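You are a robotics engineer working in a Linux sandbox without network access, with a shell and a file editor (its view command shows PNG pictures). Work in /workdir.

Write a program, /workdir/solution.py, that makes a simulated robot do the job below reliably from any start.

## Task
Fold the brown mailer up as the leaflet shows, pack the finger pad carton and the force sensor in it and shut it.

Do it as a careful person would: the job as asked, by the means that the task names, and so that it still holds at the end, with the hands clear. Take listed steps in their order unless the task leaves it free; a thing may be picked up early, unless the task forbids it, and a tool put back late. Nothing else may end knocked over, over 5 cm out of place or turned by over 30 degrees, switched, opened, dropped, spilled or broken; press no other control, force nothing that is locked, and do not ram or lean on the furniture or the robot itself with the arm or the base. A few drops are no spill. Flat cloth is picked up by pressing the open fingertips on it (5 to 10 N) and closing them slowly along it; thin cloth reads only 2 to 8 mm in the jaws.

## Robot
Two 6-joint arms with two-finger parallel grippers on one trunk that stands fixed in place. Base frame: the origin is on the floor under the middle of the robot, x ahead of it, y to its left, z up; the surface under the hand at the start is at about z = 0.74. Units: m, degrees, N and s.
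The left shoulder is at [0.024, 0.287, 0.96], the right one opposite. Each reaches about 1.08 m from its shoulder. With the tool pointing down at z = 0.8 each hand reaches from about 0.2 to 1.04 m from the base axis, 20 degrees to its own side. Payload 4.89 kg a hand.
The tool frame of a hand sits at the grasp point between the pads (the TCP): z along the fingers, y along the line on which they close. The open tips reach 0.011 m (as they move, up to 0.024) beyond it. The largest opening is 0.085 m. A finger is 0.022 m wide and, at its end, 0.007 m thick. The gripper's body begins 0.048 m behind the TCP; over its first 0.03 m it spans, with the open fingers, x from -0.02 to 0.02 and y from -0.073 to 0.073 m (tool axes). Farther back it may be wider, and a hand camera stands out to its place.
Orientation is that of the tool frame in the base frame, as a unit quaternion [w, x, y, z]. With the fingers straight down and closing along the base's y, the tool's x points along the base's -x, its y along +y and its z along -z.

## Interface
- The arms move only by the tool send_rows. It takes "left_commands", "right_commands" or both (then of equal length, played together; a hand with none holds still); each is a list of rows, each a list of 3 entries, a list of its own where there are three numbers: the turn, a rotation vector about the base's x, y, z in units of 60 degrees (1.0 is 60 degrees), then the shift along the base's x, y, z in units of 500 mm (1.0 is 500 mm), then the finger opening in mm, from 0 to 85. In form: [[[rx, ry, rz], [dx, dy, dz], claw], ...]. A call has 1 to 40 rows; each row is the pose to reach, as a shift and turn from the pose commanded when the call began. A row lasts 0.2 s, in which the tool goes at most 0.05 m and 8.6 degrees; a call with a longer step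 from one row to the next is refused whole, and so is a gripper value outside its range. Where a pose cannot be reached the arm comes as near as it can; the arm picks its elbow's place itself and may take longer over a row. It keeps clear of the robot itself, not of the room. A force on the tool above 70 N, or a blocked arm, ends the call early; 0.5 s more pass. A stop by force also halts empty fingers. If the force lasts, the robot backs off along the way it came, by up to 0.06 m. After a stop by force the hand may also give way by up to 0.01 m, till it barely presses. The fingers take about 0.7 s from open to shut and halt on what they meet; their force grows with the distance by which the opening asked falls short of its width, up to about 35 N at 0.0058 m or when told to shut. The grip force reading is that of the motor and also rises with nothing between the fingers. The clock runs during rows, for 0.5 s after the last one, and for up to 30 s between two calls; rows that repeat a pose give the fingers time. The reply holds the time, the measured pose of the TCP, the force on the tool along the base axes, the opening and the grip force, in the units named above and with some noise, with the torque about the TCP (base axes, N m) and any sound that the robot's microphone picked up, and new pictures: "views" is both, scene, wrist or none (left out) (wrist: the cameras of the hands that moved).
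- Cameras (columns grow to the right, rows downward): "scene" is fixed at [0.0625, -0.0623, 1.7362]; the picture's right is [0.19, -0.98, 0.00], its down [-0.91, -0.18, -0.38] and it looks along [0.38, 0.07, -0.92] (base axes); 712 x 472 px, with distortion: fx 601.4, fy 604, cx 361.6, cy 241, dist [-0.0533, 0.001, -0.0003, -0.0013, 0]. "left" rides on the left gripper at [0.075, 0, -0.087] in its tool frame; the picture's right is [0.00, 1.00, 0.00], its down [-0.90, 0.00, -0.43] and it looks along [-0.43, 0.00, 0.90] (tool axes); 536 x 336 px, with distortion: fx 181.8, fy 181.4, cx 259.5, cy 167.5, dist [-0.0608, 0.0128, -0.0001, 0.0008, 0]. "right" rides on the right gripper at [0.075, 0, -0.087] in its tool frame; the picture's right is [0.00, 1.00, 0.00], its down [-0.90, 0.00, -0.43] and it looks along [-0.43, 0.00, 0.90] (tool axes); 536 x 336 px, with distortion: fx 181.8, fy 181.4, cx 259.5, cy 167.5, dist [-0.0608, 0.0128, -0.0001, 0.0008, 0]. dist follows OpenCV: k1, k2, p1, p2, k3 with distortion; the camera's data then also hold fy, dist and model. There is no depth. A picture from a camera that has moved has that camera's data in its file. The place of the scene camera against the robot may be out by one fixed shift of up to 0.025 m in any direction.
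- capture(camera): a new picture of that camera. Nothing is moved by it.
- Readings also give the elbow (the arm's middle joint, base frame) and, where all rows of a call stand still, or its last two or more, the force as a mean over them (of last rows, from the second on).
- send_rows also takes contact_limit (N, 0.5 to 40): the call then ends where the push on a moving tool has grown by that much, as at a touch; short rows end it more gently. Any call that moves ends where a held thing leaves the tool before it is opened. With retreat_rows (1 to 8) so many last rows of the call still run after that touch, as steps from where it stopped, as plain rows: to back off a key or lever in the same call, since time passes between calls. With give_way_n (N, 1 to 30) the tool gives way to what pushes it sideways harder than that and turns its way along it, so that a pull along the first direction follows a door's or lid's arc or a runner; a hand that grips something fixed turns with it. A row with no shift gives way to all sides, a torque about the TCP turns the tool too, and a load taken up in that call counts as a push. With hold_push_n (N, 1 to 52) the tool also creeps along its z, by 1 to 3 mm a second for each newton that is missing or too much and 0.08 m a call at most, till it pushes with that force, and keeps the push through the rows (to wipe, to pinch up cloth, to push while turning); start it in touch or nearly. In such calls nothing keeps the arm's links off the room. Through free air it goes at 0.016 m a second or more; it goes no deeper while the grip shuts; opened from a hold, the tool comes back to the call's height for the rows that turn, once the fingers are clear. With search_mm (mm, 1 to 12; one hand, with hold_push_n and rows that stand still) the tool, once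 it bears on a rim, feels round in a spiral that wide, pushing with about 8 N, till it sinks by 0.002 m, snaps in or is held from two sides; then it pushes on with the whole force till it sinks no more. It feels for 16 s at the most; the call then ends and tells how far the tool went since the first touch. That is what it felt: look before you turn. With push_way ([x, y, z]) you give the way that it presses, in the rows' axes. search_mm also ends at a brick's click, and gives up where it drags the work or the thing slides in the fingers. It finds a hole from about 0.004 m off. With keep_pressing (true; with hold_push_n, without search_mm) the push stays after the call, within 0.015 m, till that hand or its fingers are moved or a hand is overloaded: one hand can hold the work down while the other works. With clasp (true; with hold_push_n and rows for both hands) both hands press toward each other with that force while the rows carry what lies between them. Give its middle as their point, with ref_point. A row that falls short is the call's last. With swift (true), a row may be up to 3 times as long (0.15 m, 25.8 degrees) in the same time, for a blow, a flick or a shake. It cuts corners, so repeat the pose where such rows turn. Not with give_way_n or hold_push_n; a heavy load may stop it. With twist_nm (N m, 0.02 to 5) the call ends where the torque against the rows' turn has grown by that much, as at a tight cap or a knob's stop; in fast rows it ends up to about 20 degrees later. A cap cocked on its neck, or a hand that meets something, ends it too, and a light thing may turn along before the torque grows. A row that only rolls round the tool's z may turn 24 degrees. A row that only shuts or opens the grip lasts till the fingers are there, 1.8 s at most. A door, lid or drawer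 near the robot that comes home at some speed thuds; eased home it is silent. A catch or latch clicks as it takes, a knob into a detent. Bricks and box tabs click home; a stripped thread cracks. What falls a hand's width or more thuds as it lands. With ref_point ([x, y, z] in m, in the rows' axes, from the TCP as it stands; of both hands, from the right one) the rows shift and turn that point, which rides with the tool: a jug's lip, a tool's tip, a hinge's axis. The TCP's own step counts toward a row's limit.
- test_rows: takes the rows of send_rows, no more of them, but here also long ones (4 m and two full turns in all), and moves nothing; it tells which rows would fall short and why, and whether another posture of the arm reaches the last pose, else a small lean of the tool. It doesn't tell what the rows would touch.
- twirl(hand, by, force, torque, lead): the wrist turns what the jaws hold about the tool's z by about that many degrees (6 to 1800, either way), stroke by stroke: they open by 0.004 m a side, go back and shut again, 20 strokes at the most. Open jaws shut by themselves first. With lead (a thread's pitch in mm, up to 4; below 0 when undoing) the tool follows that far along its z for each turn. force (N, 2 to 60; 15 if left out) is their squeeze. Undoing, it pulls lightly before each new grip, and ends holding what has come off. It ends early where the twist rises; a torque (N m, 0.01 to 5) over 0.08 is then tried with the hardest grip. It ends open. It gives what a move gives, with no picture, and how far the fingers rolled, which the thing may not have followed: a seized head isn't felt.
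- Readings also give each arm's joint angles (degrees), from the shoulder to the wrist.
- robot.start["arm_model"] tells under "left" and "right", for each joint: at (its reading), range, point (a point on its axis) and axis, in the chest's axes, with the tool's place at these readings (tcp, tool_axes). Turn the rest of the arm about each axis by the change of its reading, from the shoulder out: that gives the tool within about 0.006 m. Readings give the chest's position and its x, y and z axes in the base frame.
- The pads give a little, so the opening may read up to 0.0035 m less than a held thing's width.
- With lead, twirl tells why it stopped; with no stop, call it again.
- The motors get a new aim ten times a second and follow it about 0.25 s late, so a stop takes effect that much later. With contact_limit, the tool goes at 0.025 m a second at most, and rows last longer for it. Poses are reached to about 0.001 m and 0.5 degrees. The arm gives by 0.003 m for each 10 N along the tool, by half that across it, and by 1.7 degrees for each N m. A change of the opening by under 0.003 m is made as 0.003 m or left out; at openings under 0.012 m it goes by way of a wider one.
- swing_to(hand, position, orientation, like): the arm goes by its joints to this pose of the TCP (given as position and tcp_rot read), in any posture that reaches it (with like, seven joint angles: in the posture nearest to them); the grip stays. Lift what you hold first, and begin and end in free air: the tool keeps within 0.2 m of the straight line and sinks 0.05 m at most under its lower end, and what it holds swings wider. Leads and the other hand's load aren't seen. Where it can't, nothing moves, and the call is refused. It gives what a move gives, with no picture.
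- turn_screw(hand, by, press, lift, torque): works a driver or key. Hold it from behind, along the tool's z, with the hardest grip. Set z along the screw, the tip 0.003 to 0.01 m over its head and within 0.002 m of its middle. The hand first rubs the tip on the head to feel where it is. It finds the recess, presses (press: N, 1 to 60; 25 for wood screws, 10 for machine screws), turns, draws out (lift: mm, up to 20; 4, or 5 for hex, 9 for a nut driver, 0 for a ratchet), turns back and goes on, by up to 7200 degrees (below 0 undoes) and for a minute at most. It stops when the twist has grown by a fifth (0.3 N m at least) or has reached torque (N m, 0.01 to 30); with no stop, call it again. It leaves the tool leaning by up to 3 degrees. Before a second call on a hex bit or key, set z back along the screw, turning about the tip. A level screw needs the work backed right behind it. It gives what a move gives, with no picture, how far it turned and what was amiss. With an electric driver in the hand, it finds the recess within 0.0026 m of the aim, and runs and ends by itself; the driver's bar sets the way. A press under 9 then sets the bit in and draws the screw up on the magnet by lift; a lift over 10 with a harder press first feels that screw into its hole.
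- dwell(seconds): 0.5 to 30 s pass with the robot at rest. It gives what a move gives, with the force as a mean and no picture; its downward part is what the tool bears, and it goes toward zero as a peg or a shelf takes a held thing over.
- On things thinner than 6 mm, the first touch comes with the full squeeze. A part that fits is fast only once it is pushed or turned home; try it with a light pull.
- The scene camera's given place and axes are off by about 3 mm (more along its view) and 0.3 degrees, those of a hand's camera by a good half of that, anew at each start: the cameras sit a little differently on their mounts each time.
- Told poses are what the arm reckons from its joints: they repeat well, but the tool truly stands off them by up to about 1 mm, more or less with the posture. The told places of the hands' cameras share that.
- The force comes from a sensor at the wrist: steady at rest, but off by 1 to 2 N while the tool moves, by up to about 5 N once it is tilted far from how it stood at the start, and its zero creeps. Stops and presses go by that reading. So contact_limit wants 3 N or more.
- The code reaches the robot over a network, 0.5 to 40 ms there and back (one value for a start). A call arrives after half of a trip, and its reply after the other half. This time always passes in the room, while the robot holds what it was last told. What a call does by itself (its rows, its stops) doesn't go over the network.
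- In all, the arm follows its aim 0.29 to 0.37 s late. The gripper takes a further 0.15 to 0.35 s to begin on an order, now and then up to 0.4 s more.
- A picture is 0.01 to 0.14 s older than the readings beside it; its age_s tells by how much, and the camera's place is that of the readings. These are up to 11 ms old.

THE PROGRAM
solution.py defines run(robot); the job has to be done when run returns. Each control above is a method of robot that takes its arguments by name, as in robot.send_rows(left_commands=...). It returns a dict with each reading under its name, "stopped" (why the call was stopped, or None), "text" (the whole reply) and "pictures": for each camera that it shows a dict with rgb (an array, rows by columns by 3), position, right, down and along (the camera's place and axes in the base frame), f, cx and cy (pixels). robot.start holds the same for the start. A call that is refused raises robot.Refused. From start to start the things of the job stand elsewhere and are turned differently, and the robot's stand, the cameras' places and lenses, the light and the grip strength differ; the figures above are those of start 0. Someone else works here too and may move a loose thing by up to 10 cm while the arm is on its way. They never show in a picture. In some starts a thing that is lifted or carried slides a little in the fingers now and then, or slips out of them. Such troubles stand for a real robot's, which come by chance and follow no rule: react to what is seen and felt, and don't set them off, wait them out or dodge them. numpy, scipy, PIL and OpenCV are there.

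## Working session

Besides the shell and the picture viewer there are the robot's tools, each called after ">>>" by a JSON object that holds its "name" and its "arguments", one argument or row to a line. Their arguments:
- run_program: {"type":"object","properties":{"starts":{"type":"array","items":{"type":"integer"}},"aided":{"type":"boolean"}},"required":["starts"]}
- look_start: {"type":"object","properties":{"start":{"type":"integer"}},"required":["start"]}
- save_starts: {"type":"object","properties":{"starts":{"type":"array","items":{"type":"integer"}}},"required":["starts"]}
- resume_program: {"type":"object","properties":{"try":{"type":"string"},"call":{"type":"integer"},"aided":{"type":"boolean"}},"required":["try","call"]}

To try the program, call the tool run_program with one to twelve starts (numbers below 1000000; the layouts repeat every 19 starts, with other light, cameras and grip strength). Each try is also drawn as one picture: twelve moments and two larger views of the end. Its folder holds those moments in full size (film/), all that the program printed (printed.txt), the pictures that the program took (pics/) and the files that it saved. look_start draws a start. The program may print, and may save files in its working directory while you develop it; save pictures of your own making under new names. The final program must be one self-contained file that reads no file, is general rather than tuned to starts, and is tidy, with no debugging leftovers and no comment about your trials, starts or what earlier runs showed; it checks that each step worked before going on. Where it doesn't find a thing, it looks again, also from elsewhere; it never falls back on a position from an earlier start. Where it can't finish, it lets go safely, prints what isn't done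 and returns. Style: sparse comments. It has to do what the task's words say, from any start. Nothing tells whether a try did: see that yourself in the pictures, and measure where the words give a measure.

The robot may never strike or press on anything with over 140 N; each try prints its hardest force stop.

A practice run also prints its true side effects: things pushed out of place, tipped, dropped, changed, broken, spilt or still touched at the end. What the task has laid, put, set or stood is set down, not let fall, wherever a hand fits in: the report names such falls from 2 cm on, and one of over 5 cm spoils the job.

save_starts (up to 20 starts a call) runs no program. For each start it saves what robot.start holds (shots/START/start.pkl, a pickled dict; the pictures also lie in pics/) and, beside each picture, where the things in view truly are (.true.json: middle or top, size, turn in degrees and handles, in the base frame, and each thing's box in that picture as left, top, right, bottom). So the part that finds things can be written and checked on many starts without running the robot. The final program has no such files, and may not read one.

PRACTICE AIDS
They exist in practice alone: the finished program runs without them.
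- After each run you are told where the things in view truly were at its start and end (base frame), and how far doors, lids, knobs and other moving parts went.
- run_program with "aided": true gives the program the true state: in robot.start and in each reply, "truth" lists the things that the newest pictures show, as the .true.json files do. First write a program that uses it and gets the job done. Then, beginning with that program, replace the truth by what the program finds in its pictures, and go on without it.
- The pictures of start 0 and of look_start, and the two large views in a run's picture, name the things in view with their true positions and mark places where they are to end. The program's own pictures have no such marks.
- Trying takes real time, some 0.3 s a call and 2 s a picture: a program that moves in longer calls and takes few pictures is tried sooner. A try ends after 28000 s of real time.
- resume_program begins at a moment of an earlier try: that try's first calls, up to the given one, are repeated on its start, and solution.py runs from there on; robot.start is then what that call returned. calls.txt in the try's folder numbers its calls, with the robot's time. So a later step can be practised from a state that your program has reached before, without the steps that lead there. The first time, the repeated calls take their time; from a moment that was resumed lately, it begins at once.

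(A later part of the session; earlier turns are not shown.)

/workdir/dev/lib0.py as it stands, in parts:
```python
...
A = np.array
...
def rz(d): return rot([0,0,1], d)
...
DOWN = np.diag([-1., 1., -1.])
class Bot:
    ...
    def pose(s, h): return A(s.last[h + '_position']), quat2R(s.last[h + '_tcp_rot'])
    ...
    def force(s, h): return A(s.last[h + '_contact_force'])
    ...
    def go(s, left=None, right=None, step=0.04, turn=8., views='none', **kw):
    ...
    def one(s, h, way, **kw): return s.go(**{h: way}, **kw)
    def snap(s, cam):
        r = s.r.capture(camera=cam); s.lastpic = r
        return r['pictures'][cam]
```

View /workdir/v/t.png

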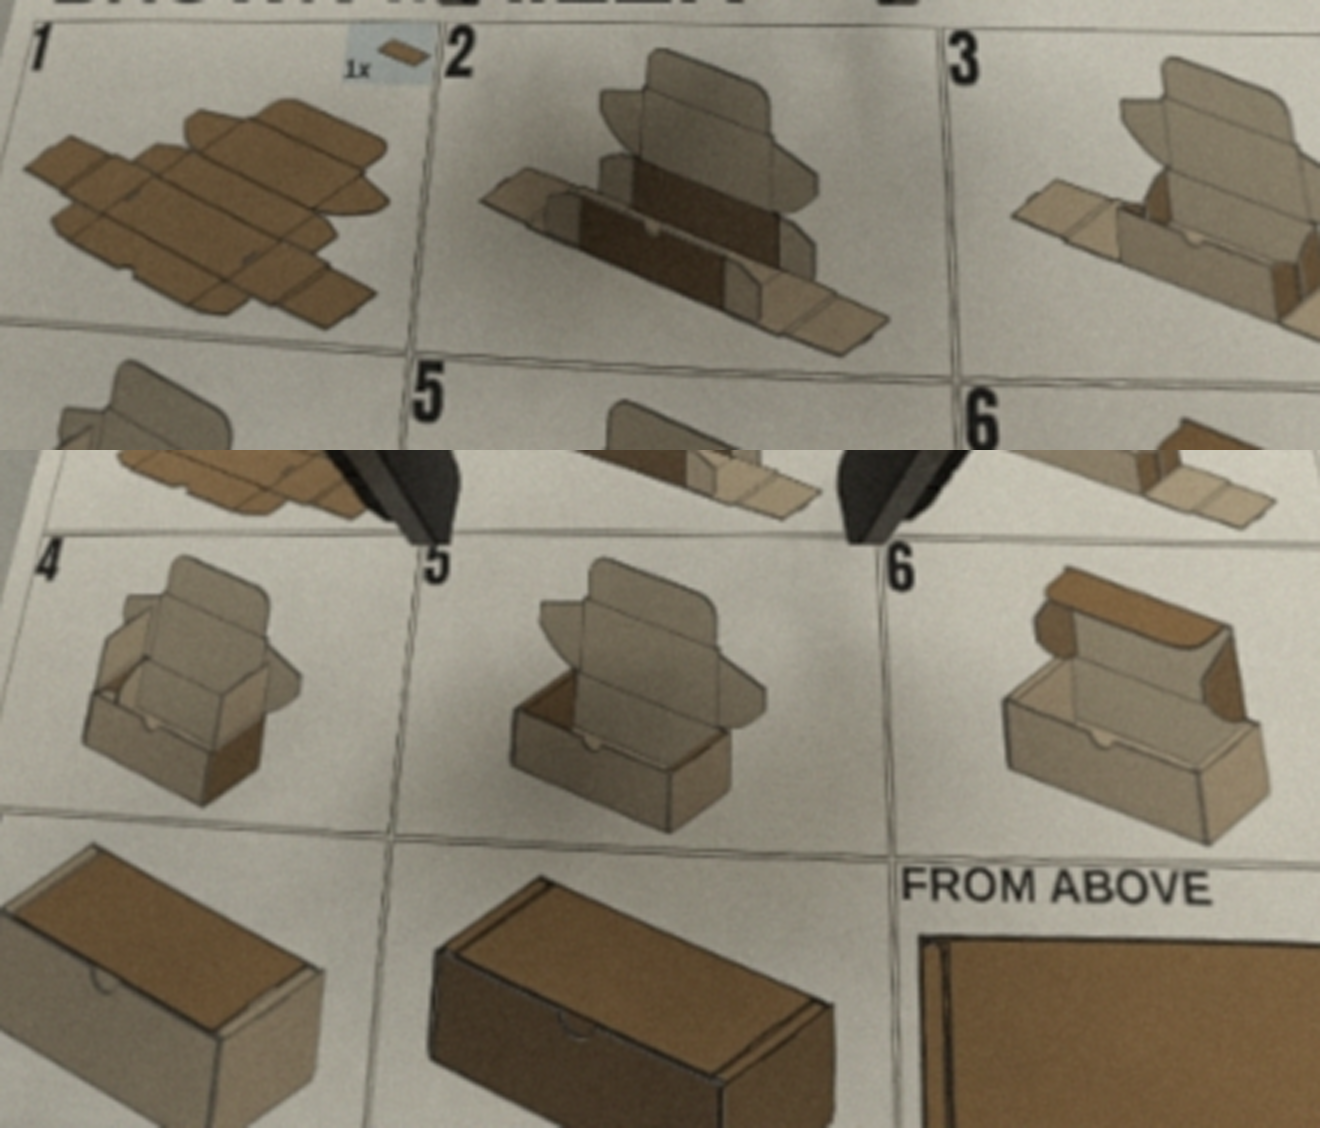

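View /workdir/v/t2.png

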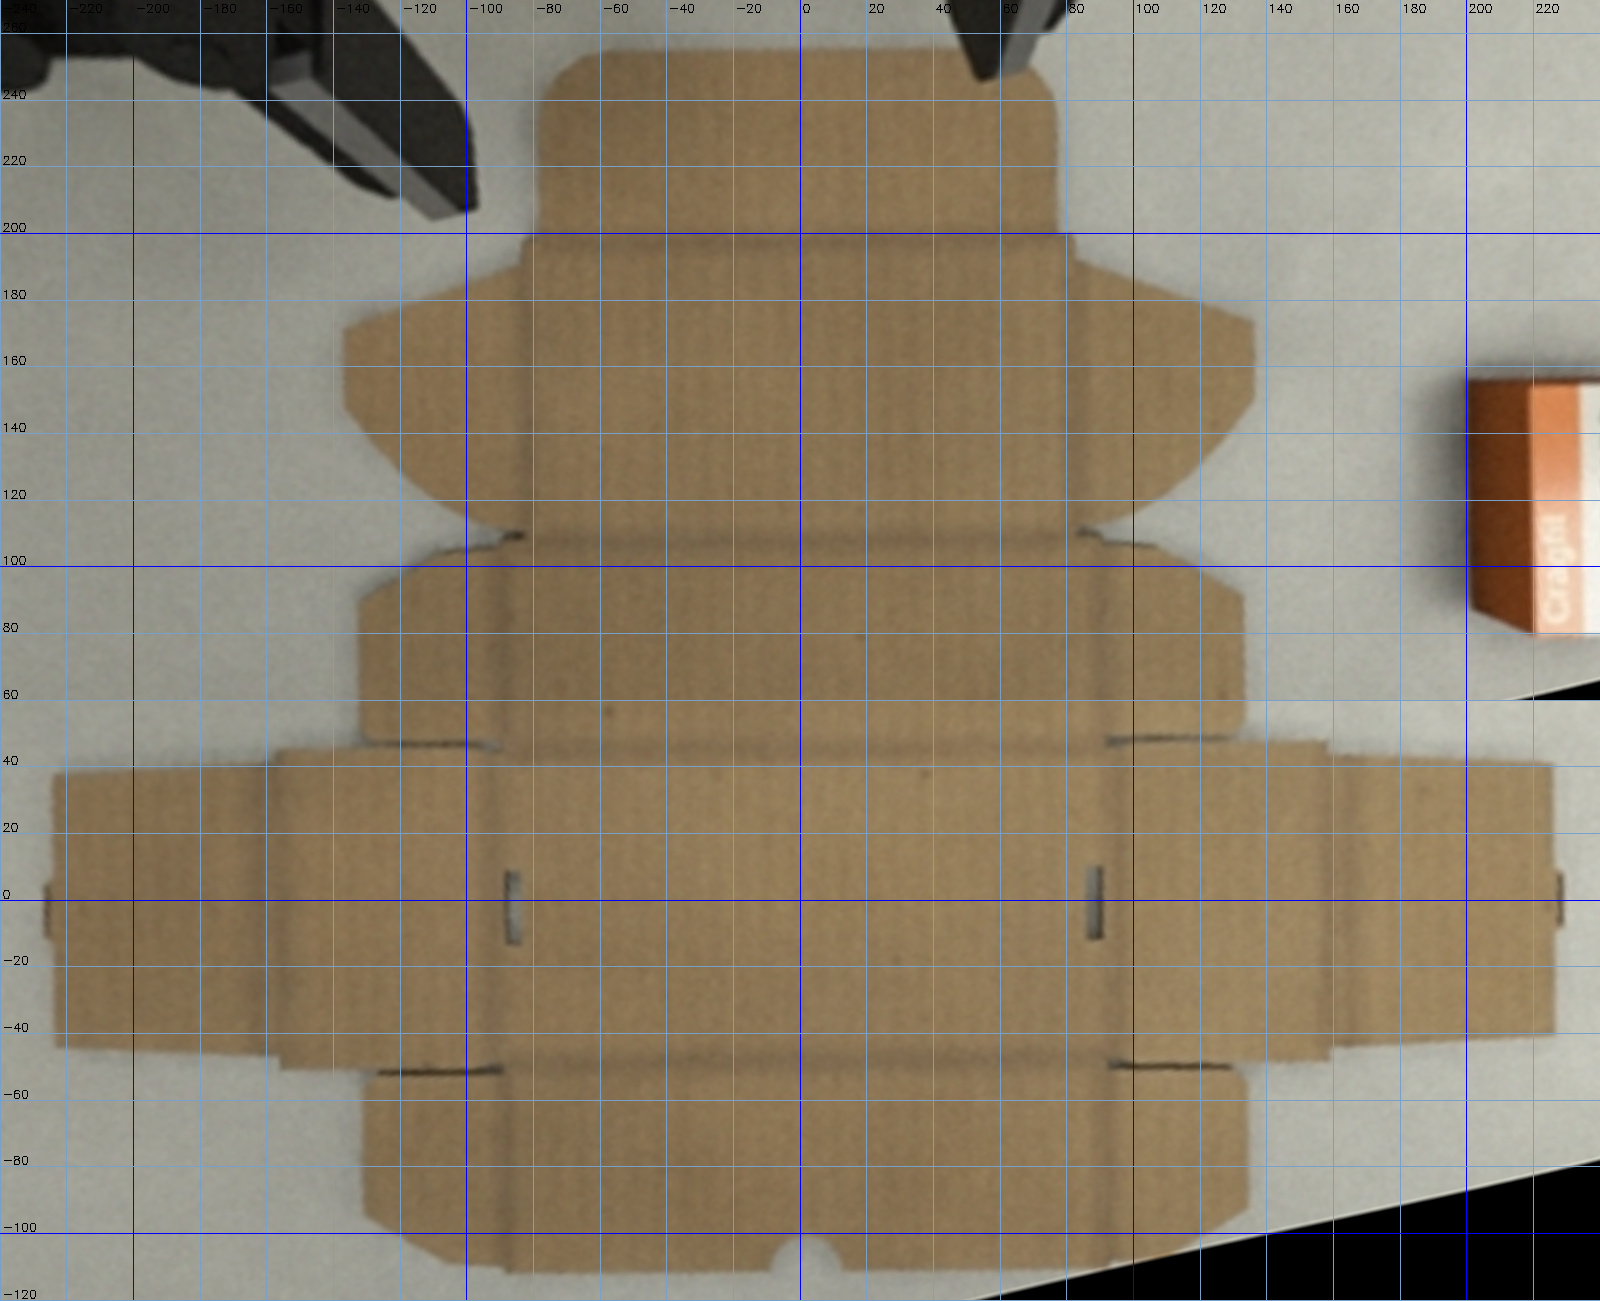

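```bash
cd /workdir; cat >> dev/lib0.py <<'E'
def truth(b, cams=('scene',), show=True, tag=''):
    th = {}
    for c in cams:
        b.snap(c)
        for t in b.lastpic.get('truth', []): th[t['name'].replace('brown mailer ', '')] = t
    if show:
        m = th.get('brown mailer')
        print(tag, 'T', m and (m['centre'], m['yaw'], m['tilt']), {''.join(w[0] for w in k.split()): t['now'] for k, t in th.items() if 'now' in t and abs(t['now']) > .5})
    return th
class Frame:
    def __init__(s, c, yaw, z=0.74): s.c = A([c[0], c[1], z]); s.R = rz(yaw); s.yaw = yaw
    def p(s, x, y, z): return s.c + s.R @ A([x, y, z]) / 1000
    def inv(s, p): return s.R.T @ (A(p) - s.c) * 1000
def ori(z, x):
    z = A(z, float); z /= np.linalg.norm(z); x = A(x, float); x -= z * (x @ z); x /= np.linalg.norm(x)
    return np.stack([x, np.cross(z, x), z], 1)
E
cat > dev/e2.py <<'E'
def run(robot):
    b = Bot(robot)
    m = [t for t in robot.start['truth'] if t['name'] == 'brown mailer'][0]
    F = Frame(m['centre'], m['yaw'])
    for c in (85, 60, 40, 20, 0):
        b.go(left=[([0.5, 0.3, 0.775], DOWN, c), (None, None, c)], right=[([0.6, -0.3, 0.775], DOWN, c), (None, None, c)])
        for h in ('left', 'right'):
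            b.one(h, [(b.cmd[h][0] - [0, 0, 0.03], None)], step=0.002, contact_limit=4)
            r = robot.dwell(seconds=0.5)
            print(h, c, r[h + '_position'], r[h + '_contact_force'], r[h + '_opening'])
            b.one(h, [(b.cmd[h][0] + [0, 0, 0.02], None)])
    TIP = 24
    b.go(left=[([0.5, 0.3, 0.85], DOWN, 0)], right=[([0.6, -0.3, 0.85], DOWN, 0)])
    Rr = F.R @ ori([-0.5, 0, -0.87], [1, 0, 0])
    Rl = F.R @ ori([0, 0, -1], [0, -1, 0])
    def T(R, x, y, z): return (F.p(x, y, z) - R[:, 2] * TIP / 1000, R)
    b.go(right=[T(Rr, 70, 20, 60), T(Rr, 70, 20, 14)], left=[T(Rl, -50, -130, 60), T(Rl, -50, -130, 8)])
    b.go(right=[(None, None)] * 8, hold_push_n=15, push_way=[0, 0, -1], keep_pressing=True)
    print(b.last['text'])
    b.go(left=[T(Rl, -50, -130, -3)], step=0.002, contact_limit=3)
    z = F.inv(b.pose('left')[0])[2] - TIP
    print('z', z, b.force('left'))
    b.go(left=[T(Rl, -50, -125, z + 1.5)])
    print(F.inv(b.pose('left')[0]), b.force('left'))
    b.go(left=[T(Rl, -50, -115, z + 1.5)], step=0.001, contact_limit=3)
    y = F.inv(b.pose('left')[0])[1]
    print(F.inv(b.pose('left')[0]), b.force('left'))
    truth(b)
    for a in (10, 20, 30, 45, 60):
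        b.go(left=[T(Rl, -50, y + 63 * (1 - np.cos(np.radians(a))), z + 1.5 + 63 * np.sin(np.radians(min(a, 30))))], step=0.005)
        print(a, F.inv(b.pose('left')[0]), b.force('left'))
        truth(b, ('scene', 'left'))
    for yy in (-59, -45, -30, -15):
        b.go(left=[T(Rl, -50, yy, 30)], step=0.005)
        print(yy, F.inv(b.pose('left')[0]), b.force('left'))
        truth(b, ('scene', 'left'))
        b.go(left=[T(Rl, -50, -115, 30)], step=0.02)
        truth(b, ('scene', 'left'), tag='released')
    robot.dwell(seconds=20)
    truth(b, ('scene', 'left'), tag='later')
E
cat dev/lib0.py dev/e2.py > solution.py
```

```text
(no output)
```

>>> {"name": "run_program", "arguments": {
  "starts": [0],
  "aided": true
}}

```text
start 0: the program ran to its end; ended at 111 s after 84 calls; force stops 0; side effects: spares mailer is still touched; picture: runs/003_start0/film.png
truly, at the start (base frame, m): brown mailer middle [0.385, -0.017, 0.741], turned -104.0 degrees; finger pad carton middle [0.449, -0.263, 0.749], turned -13.0 degrees; brown mailer inside top [0.389, -0.018, 0.743], turned -104.0 degrees; force sensor middle [0.269, 0.245, 0.749], turned 85.0 degrees; brown mailer left back ear middle [0.485, 0.072, 0.741], turned to 0.0 degrees (shut 90.0, open 0.0); brown mailer left lid wing middle [0.559, 0.049, 0.741], turned to 0.0 degrees (shut 90.0, open 0.0); brown mailer left inner wall middle [0.43, 0.172, 0.741], turned to -0.0 degrees (shut 90.0, open 0.0); brown mailer left wall top middle [0.422, 0.139, 0.741], turned to -0.0 degrees (shut 90.0, open 0.0); brown mailer left outer wall middle [0.414, 0.105, 0.741], turned to -0.0 degrees (shut 90.0, open 0.0); brown mailer right lid wing middle [0.509, -0.155, 0.741], turned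 to 0.0 degrees (shut 90.0, open 0.0); leaflet middle [0.805, 0.055, 0.873], turned -94.0 degrees; brown mailer tuck flap middle [0.606, -0.07, 0.741], turned to -0.0 degrees (shut 90.0, open 0.0); brown mailer back wall middle [0.461, -0.035, 0.741], turned to -0.0 degrees (shut 90.0, open 0.0); brown mailer lid middle [0.535, -0.053, 0.741], turned to -0.0 degrees (shut 90.0, open 0.0); brown mailer left front ear middle [0.336, 0.108, 0.741], turned to -0.0 degrees (shut 90.0, open 0.0); brown mailer right back ear middle [0.433, -0.142, 0.741], turned to 0.0 degrees (shut 90.0, open 0.0)
truly, at the end (base frame, m): brown mailer middle [0.386, -0.017, 0.741], turned -104.0 degrees; finger pad carton middle [0.449, -0.263, 0.749], turned -13.0 degrees; brown mailer inside top [0.39, -0.018, 0.743], turned -104.0 degrees; force sensor middle [0.269, 0.245, 0.749], turned 85.0 degrees; brown mailer right outer wall middle [0.356, -0.138, 0.742], turned to 0.0 degrees (shut 90.0, open 0.0); brown mailer right back ear middle [0.433, -0.142, 0.742], turned to 0.0 degrees (shut 90.0, open 0.0); brown mailer front wall middle [0.31, 0.002, 0.742], turned to 0.0 degrees (shut 90.0, open 0.0); brown mailer right wall top middle [0.347, -0.172, 0.742], turned to -0.0 degrees (shut 90.0, open 0.0); brown mailer left front ear middle [0.338, 0.109, 0.742], turned to 0.0 degrees (shut 90.0, open 0.0); brown mailer right front ear middle [0.285, -0.105, 0.742], turned to 0.0 degrees (shut 90.0, open 0.0); brown mailer back wall middle [0.462, -0.035, 0.741], turned to 0.0 degrees (shut 90.0, open 0.0); brown mailer right inner wall middle [0.339, -0.205, 0.742], turned to -0.0 degrees (shut 90.0, open 0.0); brown mailer right lid wing middle [0.51, -0.155, 0.741], turned to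 0.0 degrees (shut 90.0, open 0.0); brown mailer left outer wall middle [0.416, 0.105, 0.742], turned to -0.0 degrees (shut 90.0, open 0.0); brown mailer lid middle [0.536, -0.054, 0.742], turned to -0.0 degrees (shut 90.0, open 0.0); brown mailer left wall top middle [0.424, 0.139, 0.742], turned to -0.0 degrees (shut 90.0, open 0.0)
truly, parts that move: brown mailer left back ear turns from 90 (shut) to 0 (open) degrees: 0 at the start, 0 to 0 on the way, -0 at the end; brown mailer left lid wing turns from 90 (shut) to 0 (open) degrees: 0 at the start, 0 to 0 on the way, 0 at the end; brown mailer left inner wall turns from 90 (shut) to 0 (open) degrees: -0 at the start, -0 to -0 on the way, -0 at the end; brown mailer left wall top turns from 90 (shut) to 0 (open) degrees: -0 at the start, -0 to -0 on the way, -0 at the end; brown mailer left outer wall turns from 90 (shut) to 0 (open) degrees: -0 at the start, -0 to -0 on the way, -0 at the end; brown mailer right lid wing turns from 90 (shut) to 0 (open) degrees: 0 at the start, 0 to 0 on the way, 0 at the end; brown mailer tuck flap turns from 90 (shut) to 0 (open) degrees: -0 at the start, -0 to -0 on the way, -0 at the end; brown mailer back wall turns from 90 (shut) to 0 (open) degrees: -0 at the start, -0 to -0 on the way, 0 at the end
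.9] 0.0
t: 58.3
left_position: [0.2706, 0.063, 0.7716]
left_tcp_rot: [-0.001, 0.12, 0.993, 0.0]
left_contact_force: [-0.2, 0.0, 0.6]
left_mean force: [-0.01, 0.07, 0.51]
left_wrist_torque: [0.0, -0.02, 0.0]
left_opening: 0.0
left_gripper_force: 25.5
left_joint angles: [40.6, 16.8, 0.0, 137.5, 154.2, 90.0, 26.7]
left_elbow: [0.149, 0.3351, 1.3671]
right_position: [0.3841, -0.1017, 0.7681]
right_tcp_rot: [0.205, -0.594, 0.761, 0.159]
right_contact_force: [-3.2, -0.9, 16.0]
right_mean force: [-2.07, -0.78, 11.27]
right_still pressing with: 15
right_wrist_torque: [-0.03, -0.02, -0.06]
right_opening: 0.0
right_gripper_force: 24.7
right_joint angles: [12.2, 26.1, 0.0, 147.1, 187.6, 63.3, -60.4]
right_elbow: [0.241, -0.3739, 1.342]
right joints allow a turn about the tool's z of: [230.0, -110.0]
chest position: [-0.0001, 0.0, 0.9598]
chest axes: [[1.0, 0.0, 0.0002], [0.0, 1.0, 0.0], [-0.0002, 0.0, 1.0]]
STOP stopped in row 6 (left hand): the force on the tool changed by as much as was asked; the commanded pose now lies on the row's line, as far along as the tool got
z -0.0999999999999659 [ 0.  -0.3  0.7]
[ -49.7017 -124.7289   25.1   ] [0.1 0.2 0.2]
STOP stopped in row 7 (left hand): the force on the tool changed by as much as was asked; the commanded pose now lies on the row's line, as far along as the tool got
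[ -49.6991 -120.6058   25.4   ] [-0.1  0.1  0.3]
 T ([0.386, -0.017, 0.741], -104.0, 0) {}
10 [ -50.3536 -120.0476   36.2   ] [-0.2  0.1 -0.3]
 T ([0.386, -0.017, 0.741], -104.0, 0) {}
20 [ -49.8182 -117.2345   46.7   ] [-0.2 -0.1 -0.2]
 T ([0.386, -0.017, 0.741], -104.0, 0) {}
30 [ -49.9363 -112.2139   56.8   ] [-0.4  0.5 -0.3]
 T ([0.386, -0.017, 0.741], -104.0, 0) {}
45 [ -50.1239 -101.9545   56.8   ] [-0.2  0.3  0.5]
 T ([0.386, -0.017, 0.741], -104.0, 0) {}
60 [-50.2854 -88.906   57.2   ] [-0.1 -0.1  0.2]
 T ([0.386, -0.017, 0.741], -104.0, 0) {}
-59 [-50.2424 -59.3167  53.5   ] [-0.5  0.1  0.1]
 T ([0.386, -0.017, 0.741], -104.0, 0) {}
released T ([0.386, -0.017, 0.741], -104.0, 0) {}
-45 [-49.7484 -45.1772  53.9   ] [-0.4  0.6  0.3]
 T ([0.386, -0.017, 0.741], -104.0, 0) {}
released T ([0.386, -0.017, 0.741], -104.0, 0) {}
-30 [-49.5205 -29.9703  54.1   ] [-0.1  0.5  0.4]
 T ([0.386, -0.017, 0.741], -104.0, 0) {}
released T ([0.386, -0.017, 0.741], -104.0, 0) {}
-15 [-49.9718 -14.9328  54.3   ] [-0.3 -0.1  0.3]
 T ([0.386, -0.017, 0.741], -104.0, 0) {}
released T ([0.386, -0.017, 0.741], -104.0, 0) {}
later T ([0.386, -0.017, 0.741], -104.0, 0) {}
```

```bash
cd /workdir; grep -v STOP runs/003_start0/printed.txt | head -12; grep STOP runs/003_start0/printed.txt | cut -c1-60 | head -4
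```

```text
left 85 [0.5, 0.3001, 0.7508] [0.6, 0.0, 0.7] 0.0853
right 85 [0.6004, -0.3001, 0.7506] [-0.5, -1.1, 0.5] 0.0853
left 60 [0.5001, 0.3003, 0.7588] [0.1, -0.1, 0.6] 0.0604
right 60 [0.5995, -0.3003, 0.7587] [-0.3, -1.0, 0.2] 0.0604
left 40 [0.4996, 0.3006, 0.7624] [0.3, -0.1, 0.8] 0.0404
right 40 [0.5998, -0.3004, 0.7623] [-0.4, -1.3, 0.9] 0.0404
left 20 [0.4997, 0.2994, 0.7642] [0.0, -0.1, 0.4] 0.0204
right 20 [0.5998, -0.3003, 0.7638] [-0.4, -0.4, 1.1] 0.0204
left 0 [0.4995, 0.3005, 0.7639] [0.3, 0.1, 0.7] 0.0
right 0 [0.5999, -0.3001, 0.7637] [-0.7, -0.7, 0.9] 0.0
t: 58.3
left_position: [0.2706, 0.063, 0.7716]
STOP stopped in row 14 (left hand): the force on the tool ch
STOP stopped in row 15 (right hand): the force on the tool c
STOP stopped in row 11 (left hand): the force on the tool ch
STOP stopped in row 11 (right hand): the force on the tool c
```

```bash
cd /workdir; sed -n 44,52p runs/003_start0/calls.txt; cat > dev/e3.py <<'E'
def run(robot):
    b = Bot(robot)
    F = Frame([0.3855, -0.017], -104)
    TIP = 24
    Rl = F.R @ ori([0, 0, -1], [0, -1, 0])
    def T(R, x, y, z): return (F.p(x, y, z) - R[:, 2] * TIP / 1000, R)
    def st(tag): print(tag, F.inv(b.pose('left')[0]).round(1), (F.R.T @ b.force('left')).round(1))
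    st('start')
    way = (F.R @ A([0, 1., 0])).tolist()
    b.go(left=[(None, None)] * 5, hold_push_n=4, push_way=way)
    st('pushed')
    p = b.cmd['left'][0]
    b.go(left=[(p + [0, 0, .01], None), (p + [0, 0, .03], None)], step=0.002, hold_push_n=4, push_way=way)
    st('lifted')
    truth(b, ('left',))
    for yy in (-59, -45, -30, -15):
        b.go(left=[T(Rl, -50, yy, 30)], step=0.005)
        st(yy)
        truth(b, ('left',))
        b.go(left=[T(Rl, -50, -115, 30)], step=0.02)
        truth(b, ('left',), tag='released')
    robot.dwell(seconds=20)
    truth(b, ('scene', 'left'), tag='later')
E
cat dev/lib0.py dev/e3.py > solution.py
```

```text
44 64.2 s capture
45 64.2 s capture
46 65.5 s send_rows
47 65.5 s capture
48 65.6 s capture
49 66.8 s send_rows
50 66.9 s capture
51 66.9 s capture
52 68.2 s send_rows
```

>>> {"name": "resume_program", "arguments": {
  "try": "003_start0",
  "call": 42,
  "aided": true
}}

```text
start 0: the program ran to its end; ended at 110 s after 22 calls; force stops 0; side effects: spares mailer is still touched; picture: runs/004_start0/film.png
truly, at the start (base frame, m): brown mailer middle [0.385, -0.017, 0.741], turned -104.0 degrees; finger pad carton middle [0.449, -0.263, 0.749], turned -13.0 degrees; brown mailer inside top [0.389, -0.018, 0.743], turned -104.0 degrees; force sensor middle [0.269, 0.245, 0.749], turned 85.0 degrees; brown mailer left back ear middle [0.485, 0.072, 0.741], turned to 0.0 degrees (shut 90.0, open 0.0); brown mailer left lid wing middle [0.559, 0.049, 0.741], turned to 0.0 degrees (shut 90.0, open 0.0); brown mailer left inner wall middle [0.43, 0.172, 0.741], turned to -0.0 degrees (shut 90.0, open 0.0); brown mailer left wall top middle [0.422, 0.139, 0.741], turned to -0.0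 degrees (shut 90.0, open 0.0); brown mailer left outer wall middle [0.414, 0.105, 0.741], turned to -0.0 degrees (shut 90.0, open 0.0); brown mailer right lid wing middle [0.509, -0.155, 0.741], turned to 0.0 degrees (shut 90.0, open 0.0); leaflet middle [0.805, 0.055, 0.873], turned -94.0 degrees; brown mailer tuck flap middle [0.606, -0.07, 0.741], turned to -0.0 degrees (shut 90.0, open 0.0); brown mailer back wall middle [0.461, -0.035, 0.741], turned to -0.0 degrees (shut 90.0, open 0.0); brown mailer lid middle [0.535, -0.053, 0.741], turned to -0.0 degrees (shut 90.0, open 0.0); brown mailer left front ear middle [0.336, 0.108, 0.741], turned to -0.0 degrees (shut 90.0, open 0.0); brown mailer right back ear middle [0.433, -0.142, 0.741], turned to 0.0 degrees (shut 90.0, open 0.0)
truly, at the end (base frame, m): brown mailer middle [0.387, -0.017, 0.741], turned -105.0 degrees; finger pad carton middle [0.449, -0.263, 0.749], turned -13.0 degrees; brown mailer inside top [0.391, -0.018, 0.743], turned -105.0 degrees; force sensor middle [0.269, 0.245, 0.749], turned 85.0 degrees; brown mailer right outer wall middle [0.355, -0.138, 0.742], turned to 0.0 degrees (shut 90.0, open 0.0); brown mailer right back ear middle [0.433, -0.142, 0.742], turned to 0.0 degrees (shut 90.0, open 0.0); brown mailer front wall middle [0.312, 0.003, 0.742], turned to 1.1 degrees (shut 90.0, open 0.0); brown mailer right wall top middle [0.347, -0.171, 0.742], turned to -0.0 degrees (shut 90.0, open 0.0); brown mailer left front ear middle [0.341, 0.109, 0.742], turned to 0.0 degrees (shut 90.0, open 0.0); brown mailer right front ear middle [0.285, -0.104, 0.742], turned to 0.0 degrees (shut 90.0, open 0.0); brown mailer back wall middle [0.463, -0.036, 0.741], turned to 0.0 degrees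 (shut 90.0, open 0.0); brown mailer right inner wall middle [0.338, -0.204, 0.742], turned to -0.0 degrees (shut 90.0, open 0.0); brown mailer right lid wing middle [0.509, -0.157, 0.741], turned to 0.0 degrees (shut 90.0, open 0.0); brown mailer left outer wall middle [0.419, 0.104, 0.742], turned to -0.0 degrees (shut 90.0, open 0.0); brown mailer lid middle [0.537, -0.056, 0.742], turned to -0.0 degrees (shut 90.0, open 0.0); brown mailer left wall top middle [0.427, 0.138, 0.742], turned to -0.0 degrees (shut 90.0, open 0.0)
truly, parts that move: brown mailer left back ear turns from 90 (shut) to 0 (open) degrees: 0 at the start, 0 to 0 on the way, -0 at the end; brown mailer left lid wing turns from 90 (shut) to 0 (open) degrees: 0 at the start, 0 to 0 on the way, 0 at the end; brown mailer left inner wall turns from 90 (shut) to 0 (open) degrees: -0 at the start, -0 to -0 on the way, -0 at the end; brown mailer left wall top turns from 90 (shut) to 0 (open) degrees: -0 at the start, -0 to -0 on the way, -0 at the end; brown mailer left outer wall turns from 90 (shut) to 0 (open) degrees: -0 at the start, -0 to -0 on the way, -0 at the end; brown mailer right lid wing turns from 90 (shut) to 0 (open) degrees: 0 at the start, 0 to 0 on the way, 0 at the end; brown mailer tuck flap turns from 90 (shut) to 0 (open) degrees: -0 at the start, -0 to -0 on the way, -0 at the end; brown mailer back wall turns from 90 (shut) to 0 (open) degrees: -0 at the start, -0 to -0 on the way, 0 at the end
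start [ -49.6 -121.2   25.5] [-0.1 -0.3  0.5]
pushed [ -49.6 -119.5   25.3] [-1.7 -3.3  0.9]
lifted [ -48.9 -106.4   55.3] [-0.4 -0.1  0.4]
 T ([0.387, -0.017, 0.741], -105.0, 0) {'fw': 1.2}
-59 [-50.1 -58.5  53.6] [ 0.1 -0.3  0. ]
 T ([0.387, -0.017, 0.741], -105.0, 0) {'fw': 1.2}
released T ([0.387, -0.017, 0.741], -105.0, 0) {'fw': 1.2}
-45 [-50.5 -44.9  54.2] [-0.2 -0.1  0.2]
 T ([0.387, -0.017, 0.741], -105.0, 0) {'fw': 1.2}
released T ([0.387, -0.017, 0.741], -105.0, 0) {'fw': 1.2}
-30 [-50.3 -29.1  54.2] [ 0.1 -0.6  0.1]
 T ([0.387, -0.017, 0.741], -105.0, 0) {'fw': 1.2}
released T ([0.387, -0.017, 0.741], -105.0, 0) {'fw': 1.1}
-15 [-50.4 -14.9  54.5] [-0.  -0.7  0.7]
 T ([0.387, -0.017, 0.741], -105.0, 0) {'fw': 1.1}
released T ([0.387, -0.017, 0.741], -105.0, 0) {'fw': 1.1}
later T ([0.387, -0.017, 0.741], -105.0, 0) {'fw': 1.1}
```

```bash
cd /workdir; sed -n 38,44p runs/003_start0/calls.txt
```

```text
38 58.3 s send_rows
39 60.1 s send_rows
40 61.0 s send_rows
41 62.9 s send_rows
42 62.9 s capture
43 64.2 s send_rows
44 64.2 s capture
```

```bash
cd /workdir; cat > dev/e3.py <<'E'
def run(robot):
    b = Bot(robot)
    F = Frame([0.3855, -0.017], -104)
    TIP = 24
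    Rl = F.R @ ori([0, 0, -1], [0, -1, 0])
    def T(R, x, y, z): return (F.p(x, y, z) - R[:, 2] * TIP / 1000, R)
    def st(tag):
        r = robot.dwell(seconds=0.5)
        th = truth(b, ('left',), False)
        print(tag, (F.inv(b.pose('left')[0]) - [0, 0, 24]).round(1), (F.R.T @ A(r['left_contact_force'])).round(1), th.get('front wall', {}).get('now'))
    st('start')
    b.go(left=[T(Rl, -50, -120.6, 0.5)])
    y0 = -119.3
    for dz in (0, 1, 2, 4, 6, 9, 14, 20, 30):
        b.go(left=[T(Rl, -50, y0 + 63 - np.sqrt(63 ** 2 - dz ** 2) + dz * .1, 0.5 + dz)], step=0.001)
        st(dz)
    for yy in (-80, -59, -45, -30, -15):
        b.go(left=[T(Rl, -50, yy, 30)], step=0.005)
        st(yy)
        b.go(left=[T(Rl, -50, -115, 30)], step=0.02)
        st('released')
    robot.dwell(seconds=20)
    st('later')
E
cat dev/lib0.py dev/e3.py > solution.py
```

```text
(no output)
```

>>> {"name": "resume_program", "arguments": {
  "try": "003_start0",
  "call": 42,
  "aided": true
}}

```text
start 0: the program ran to its end; ended at 145 s after 63 calls; force stops 0; side effects: spares mailer is still touched; picture: runs/005_start0/film.png
truly, at the start (base frame, m): brown mailer middle [0.385, -0.017, 0.741], turned -104.0 degrees; finger pad carton middle [0.449, -0.263, 0.749], turned -13.0 degrees; brown mailer inside top [0.389, -0.018, 0.743], turned -104.0 degrees; force sensor middle [0.269, 0.245, 0.749], turned 85.0 degrees; brown mailer left back ear middle [0.485, 0.072, 0.741], turned to 0.0 degrees (shut 90.0, open 0.0); brown mailer left lid wing middle [0.559, 0.049, 0.741], turned to 0.0 degrees (shut 90.0, open 0.0); brown mailer left inner wall middle [0.43, 0.172, 0.741], turned to -0.0 degrees (shut 90.0, open 0.0); brown mailer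 left wall top middle [0.422, 0.139, 0.741], turned to -0.0 degrees (shut 90.0, open 0.0); brown mailer left outer wall middle [0.414, 0.105, 0.741], turned to -0.0 degrees (shut 90.0, open 0.0); brown mailer right lid wing middle [0.509, -0.155, 0.741], turned to 0.0 degrees (shut 90.0, open 0.0); leaflet middle [0.805, 0.055, 0.873], turned -94.0 degrees; brown mailer tuck flap middle [0.606, -0.07, 0.741], turned to -0.0 degrees (shut 90.0, open 0.0); brown mailer back wall middle [0.461, -0.035, 0.741], turned to -0.0 degrees (shut 90.0, open 0.0); brown mailer lid middle [0.535, -0.053, 0.741], turned to -0.0 degrees (shut 90.0, open 0.0); brown mailer left front ear middle [0.336, 0.108, 0.741], turned to -0.0 degrees (shut 90.0, open 0.0); brown mailer right back ear middle [0.433, -0.142, 0.741], turned to 0.0 degrees (shut 90.0, open 0.0)
truly, at the end (base frame, m): brown mailer middle [0.387, -0.017, 0.741], turned -104.0 degrees; finger pad carton middle [0.449, -0.263, 0.749], turned -13.0 degrees; brown mailer inside top [0.391, -0.018, 0.743], turned -104.0 degrees; force sensor middle [0.269, 0.245, 0.749], turned 85.0 degrees; brown mailer right outer wall middle [0.356, -0.138, 0.742], turned to 0.0 degrees (shut 90.0, open 0.0); brown mailer right back ear middle [0.433, -0.142, 0.742], turned to 0.0 degrees (shut 90.0, open 0.0); brown mailer front wall middle [0.312, 0.003, 0.742], turned to 0.9 degrees (shut 90.0, open 0.0); brown mailer right wall top middle [0.347, -0.171, 0.742], turned to -0.0 degrees (shut 90.0, open 0.0); brown mailer left front ear middle [0.34, 0.109, 0.742], turned to -0.0 degrees (shut 90.0, open 0.0); brown mailer right front ear middle [0.285, -0.104, 0.742], turned to 0.0 degrees (shut 90.0, open 0.0); brown mailer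 back wall middle [0.463, -0.036, 0.741], turned to 0.0 degrees (shut 90.0, open 0.0); brown mailer right inner wall middle [0.338, -0.204, 0.742], turned to -0.0 degrees (shut 90.0, open 0.0); brown mailer right lid wing middle [0.509, -0.156, 0.741], turned to 0.0 degrees (shut 90.0, open 0.0); brown mailer left outer wall middle [0.418, 0.104, 0.742], turned to -0.0 degrees (shut 90.0, open 0.0); brown mailer lid middle [0.536, -0.055, 0.742], turned to -0.0 degrees (shut 90.0, open 0.0); brown mailer left wall top middle [0.427, 0.138, 0.742], turned to -0.0 degrees (shut 90.0, open 0.0)
truly, parts that move: brown mailer left back ear turns from 90 (shut) to 0 (open) degrees: 0 at the start, 0 to 0 on the way, -0 at the end; brown mailer left lid wing turns from 90 (shut) to 0 (open) degrees: 0 at the start, 0 to 0 on the way, 0 at the end; brown mailer left inner wall turns from 90 (shut) to 0 (open) degrees: -0 at the start, -0 to -0 on the way, -0 at the end; brown mailer left wall top turns from 90 (shut) to 0 (open) degrees: -0 at the start, -0 to -0 on the way, -0 at the end; brown mailer left outer wall turns from 90 (shut) to 0 (open) degrees: -0 at the start, -0 to -0 on the way, -0 at the end; brown mailer right lid wing turns from 90 (shut) to 0 (open) degrees: 0 at the start, 0 to 0 on the way, 0 at the end; brown mailer tuck flap turns from 90 (shut) to 0 (open) degrees: -0 at the start, -0 to -0 on the way, -0 at the end; brown mailer back wall turns from 90 (shut) to 0 (open) degrees: -0 at the start, -0 to -0 on the way, 0 at the end
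start [ -49.6 -121.2    1.5] [-0.  -0.2  0.5] 0.0
0 [ -49.9 -120.3    0.5] [-1.3 -3.   0.9] -0.0
1 [ -50.5 -119.8    1.5] [-0.4 -1.7  0.3] 0.7
2 [ -50.3 -119.5    2.1] [-0.2 -1.6  0.5] 1.0
4 [ -50.3 -118.4    4.4] [ 0.1 -0.1  0.2] 1.0
6 [ -49.9 -118.7    6.2] [-0.3  0.2  0.1] 1.0
9 [ -50.2 -118.3    9.3] [-0.  -0.3  0. ] 1.0
14 [ -50.2 -116.4   14.3] [-0.4 -0.1 -0.3] 1.0
20 [ -50.3 -114.    20.4] [0.5 0.1 0. ] 1.0
30 [ -49.7 -109.1   30.2] [-0.2 -0.3  0. ] 1.0
-80 [-50.4 -80.5  29.7] [-0.2 -0.5  0.3] 1.0
released [ -50.  -115.1   29.9] [-0.1  0.5 -0.2] 1.0
-59 [-50.  -59.4  30.2] [-0.4 -0.9 -0.1] 1.0
released [ -50.1 -115.    30.1] [-0.2  0.1  0.2] 1.0
-45 [-49.8 -45.3  29.9] [ 0.  -0.1  0.4] 1.0
released [ -49.8 -115.1   30.3] [-0.3  0.2 -0.1] 1.0
-30 [-49.9 -29.8  29.8] [ 0.1 -0.3  0.3] 1.0
released [ -50.  -114.6   30. ] [-0.4  0.  -0.1] 1.0
-15 [-49.9 -14.9  29.9] [ 0.1 -0.3  0. ] 0.9
released [ -49.7 -115.5   30. ] [0.  0.4 0.4] 0.9
later [ -49.7 -115.5   30. ] [0.  0.4 0.2] 0.9
```

```bash
cd /workdir; cat >> dev/lib0.py <<'E'
def tiplen(c): return float(np.interp(c, [0, 20, 40, 60, 73, 85], [24, 24.1, 22.4, 18.8, 15.2, 10.8]))
def TP(F, R, pt, c=0, off=(0, 0, 0)):
    "pose with the tip-plane point off (tool axes, mm) at pt"
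    return (F.p(*pt) - F.R @ R @ (A(off, float) + [0, 0, tiplen(c)]) / 1000, F.R @ R, c)
E
cat > dev/e3.py <<'E'
def run(robot):
    b = Bot(robot)
    F = Frame([0.385, -0.017], -104)
    Rr = ori([0, -0.35, -1], [0, 1, 0])
    tilt = 12
    s, c = np.sin(np.radians(tilt)), np.cos(np.radians(tilt))
    Rl = ori([0, s, -c], [-1, 0, 0])
    sg = -np.sign(Rl[1, 1])
    O = 50
    def L(y, z): return TP(F, Rl, (-25, y, z), O, (0, sg * O / 2, 0))
    def st(tag):
        r = robot.dwell(seconds=0.5)
        th = truth(b, ('left',), False)
        p, R = b.pose('left')
        print(tag, F.inv(p + R @ A([0, sg * O / 2, tiplen(O)]) / 1000).round(1), (F.R.T @ A(r['left_contact_force'])).round(1), th.get('front wall', {}).get('now'))
    Rr = ori([-0.3, -0.3, -1], [0, -1, 0]) @ rz(-90)
    b.go(right=[TP(F, Rr, (30, 30, 100), 0), TP(F, Rr, (-20, 35, 10), 0)], left=[L(-130, 100), L(-120, 10)])
    b.go(right=[(None, None)] * 8, hold_push_n=25, push_way=[0, 0, -1], keep_pressing=True)
    b.go(left=[L(-120, -3)], step=0.002, contact_limit=3)
    st('table')
    p, R = b.pose('left'); z0 = F.inv(p + R @ A([0, sg * O / 2, tiplen(O)]) / 1000)[2] + 0.2
    b.go(left=[L(-120, z0), L(-105, z0)], step=0.001, contact_limit=3)
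    st('edge')
    p, R = b.pose('left'); y0 = F.inv(p + R @ A([0, sg * O / 2, tiplen(O)]) / 1000)[1] + 2
    for dz in (0, 1, 2, 4, 6, 9, 14, 20):
        b.go(left=[L(y0 + 63 - np.sqrt(63 ** 2 - dz ** 2) + dz * .1, z0 + dz)], step=0.001)
        st(dz)
E
cat dev/lib0.py dev/e3.py > solution.py
```

```text
(no output)
```

>>> {"name": "run_program", "arguments": {
  "starts": [0],
  "aided": true
}}

```text
start 0: the program ran to its end; ended at 33 s after 32 calls; force stops 0; side effects: spares mailer is still touched; picture: runs/006_start0/film.png
truly, at the start (base frame, m): brown mailer middle [0.385, -0.017, 0.741], turned -104.0 degrees; finger pad carton middle [0.449, -0.263, 0.749], turned -13.0 degrees; brown mailer inside top [0.389, -0.018, 0.743], turned -104.0 degrees; force sensor middle [0.269, 0.245, 0.749], turned 85.0 degrees; brown mailer left back ear middle [0.485, 0.072, 0.741], turned to 0.0 degrees (shut 90.0, open 0.0); brown mailer left lid wing middle [0.559, 0.049, 0.741], turned to 0.0 degrees (shut 90.0, open 0.0); brown mailer left inner wall middle [0.43, 0.172, 0.741], turned to -0.0 degrees (shut 90.0, open 0.0); brown mailer left wall top middle [0.422, 0.139, 0.741], turned to -0.0 degrees (shut 90.0, open 0.0); brown mailer left outer wall middle [0.414, 0.105, 0.741], turned to -0.0 degrees (shut 90.0, open 0.0); brown mailer right lid wing middle [0.509, -0.155, 0.741], turned to 0.0 degrees (shut 90.0, open 0.0); leaflet middle [0.805, 0.055, 0.873], turned -94.0 degrees; brown mailer tuck flap middle [0.606, -0.07, 0.741], turned to -0.0 degrees (shut 90.0, open 0.0); brown mailer back wall middle [0.461, -0.035, 0.741], turned to -0.0 degrees (shut 90.0, open 0.0); brown mailer lid middle [0.535, -0.053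, 0.741], turned to -0.0 degrees (shut 90.0, open 0.0); brown mailer left front ear middle [0.336, 0.108, 0.741], turned to -0.0 degrees (shut 90.0, open 0.0); brown mailer right back ear middle [0.433, -0.142, 0.741], turned to 0.0 degrees (shut 90.0, open 0.0)
truly, at the end (base frame, m): brown mailer middle [0.385, -0.016, 0.741], turned -104.0 degrees; finger pad carton middle [0.449, -0.263, 0.749], turned -13.0 degrees; brown mailer inside top [0.389, -0.017, 0.743], turned -104.0 degrees; force sensor middle [0.269, 0.245, 0.749], turned 85.0 degrees; brown mailer back wall middle [0.461, -0.035, 0.741], turned to 0.0 degrees (shut 90.0, open 0.0); brown mailer front wall middle [0.31, 0.002, 0.742], turned to -0.0 degrees (shut 90.0, open 0.0); brown mailer left front ear middle [0.337, 0.109, 0.742], turned to -0.0 degrees (shut 90.0, open 0.0); brown mailer left back ear middle [0.486, 0.073, 0.742], turned to 0.0 degrees (shut 90.0, open 0.0); brown mailer lid middle [0.535, -0.053, 0.742], turned to -0.0 degrees (shut 90.0, open 0.0); brown mailer left outer wall middle [0.415, 0.105, 0.742], turned to 0.0 degrees (shut 90.0, open 0.0); brown mailer right back ear middle [0.434, -0.141, 0.742], turned to 0.0 degrees (shut 90.0, open 0.0); brown mailer right front ear middle [0.285, -0.105, 0.742], turned to -0.0 degrees (shut 90.0, open 0.0); brown mailer left lid wing middle [0.559, 0.049, 0.742], turned to 0.0 degrees (shut 90.0, open 0.0); brown mailer right outer wall middle [0.356, -0.138, 0.742], turned to 0.0 degrees (shut 90.0, open 0.0); brown mailer left wall top middle [0.423, 0.139, 0.742], turned to -0.0 degrees (shut 90.0, open 0.0); brown mailer right lid wing middle [0.51, -0.155, 0.742], turned to -0.0 degrees (shut 90.0, open 0.0)
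truly, parts that move: brown mailer left back ear turns from 90 (shut) to 0 (open) degrees: 0 at the start, 0 to 0 on the way, 0 at the end; brown mailer left lid wing turns from 90 (shut) to 0 (open) degrees: 0 at the start, 0 to 0 on the way, 0 at the end; brown mailer left inner wall turns from 90 (shut) to 0 (open) degrees: -0 at the start, -0 to -0 on the way, -0 at the end; brown mailer left wall top turns from 90 (shut) to 0 (open) degrees: -0 at the start, -0 to -0 on the way, -0 at the end; brown mailer left outer wall turns from 90 (shut) to 0 (open) degrees: -0 at the start, -0 to -0 on the way, 0 at the end; brown mailer right lid wing turns from 90 (shut) to 0 (open) degrees: 0 at the start, 0 to 0 on the way, -0 at the end; brown mailer tuck flap turns from 90 (shut) to 0 (open) degrees: -0 at the start, -0 to -0 on the way, -0 at the end; brown mailer back wall turns from 90 (shut) to 0 (open) degrees: -0 at the start, -0 to -0 on the way, 0 at the end
STOP stopped in row 7 (left hand): the force on the tool changed by as much as was asked; the commanded pose now lies on the row's line, as far along as the tool got
table [ -25.2 -120.7    1.3] [-0.2 -0.1  0.1] -0.0
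STOP stopped in row 10 (left hand): the force on the tool changed by as much as was asked; the commanded pose now lies on the row's line, as far along as the tool got
edge [ -24.5 -112.9    1.4] [-0.8 -0.3  0. ] -0.0
0 [ -25.5 -110.5    1.8] [-0.3 -0.3  0. ] -0.0
1 [ -25.4 -111.     2.9] [-0.5 -0.2  0.3] -0.0
2 [ -25.4 -111.     2.9] [-0.5 -0.3  0. ] -0.0
4 [ -25.  -110.1    5.3] [-0.6 -0.2 -0.6] -0.0
6 [ -24.9 -110.2    7.4] [-0.6 -0.1 -0.1] -0.0
9 [ -25.6 -109.1   10.1] [-0.6 -0.1  0.2] -0.0
14 [ -25.1 -107.5   15.8] [-0.   0.1 -0.5] -0.0
20 [ -25.6 -105.4   21.3] [-0.3  0.1 -0.1] -0.0
```

```bash
cd /workdir; head -8 runs/006_start0/calls.txt; python3 - <<'E'
s=open('dev/e3.py').read()
i=s.index("    Rr = ori([-0.3"); 
s=s[:i]+'''    z0 = 1.8
    b.go(left=[L(-120, z0), L(-112, z0)], step=0.002)
    for y in (-110, -109, -108, -107):
        b.go(left=[L(y, z0)], step=0.001)
        st(y)
    y0 = -107
    for dz in (1, 2, 4, 6, 9, 14, 20):
        b.go(left=[L(y0 + 63 - np.sqrt(63 ** 2 - dz ** 2) + dz * .1, z0 + dz)], step=0.001)
        st(dz)
'''
open('dev/e3.py','w').write(s)
E
cat dev/lib0.py dev/e3.py > solution.py
```

```text
1 4.1 s send_rows
2 6.4 s send_rows
3 8.3 s send_rows
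4 9.3 s dwell
5 9.3 s capture
6 11.9 s send_rows
7 12.9 s dwell
8 12.9 s capture
```

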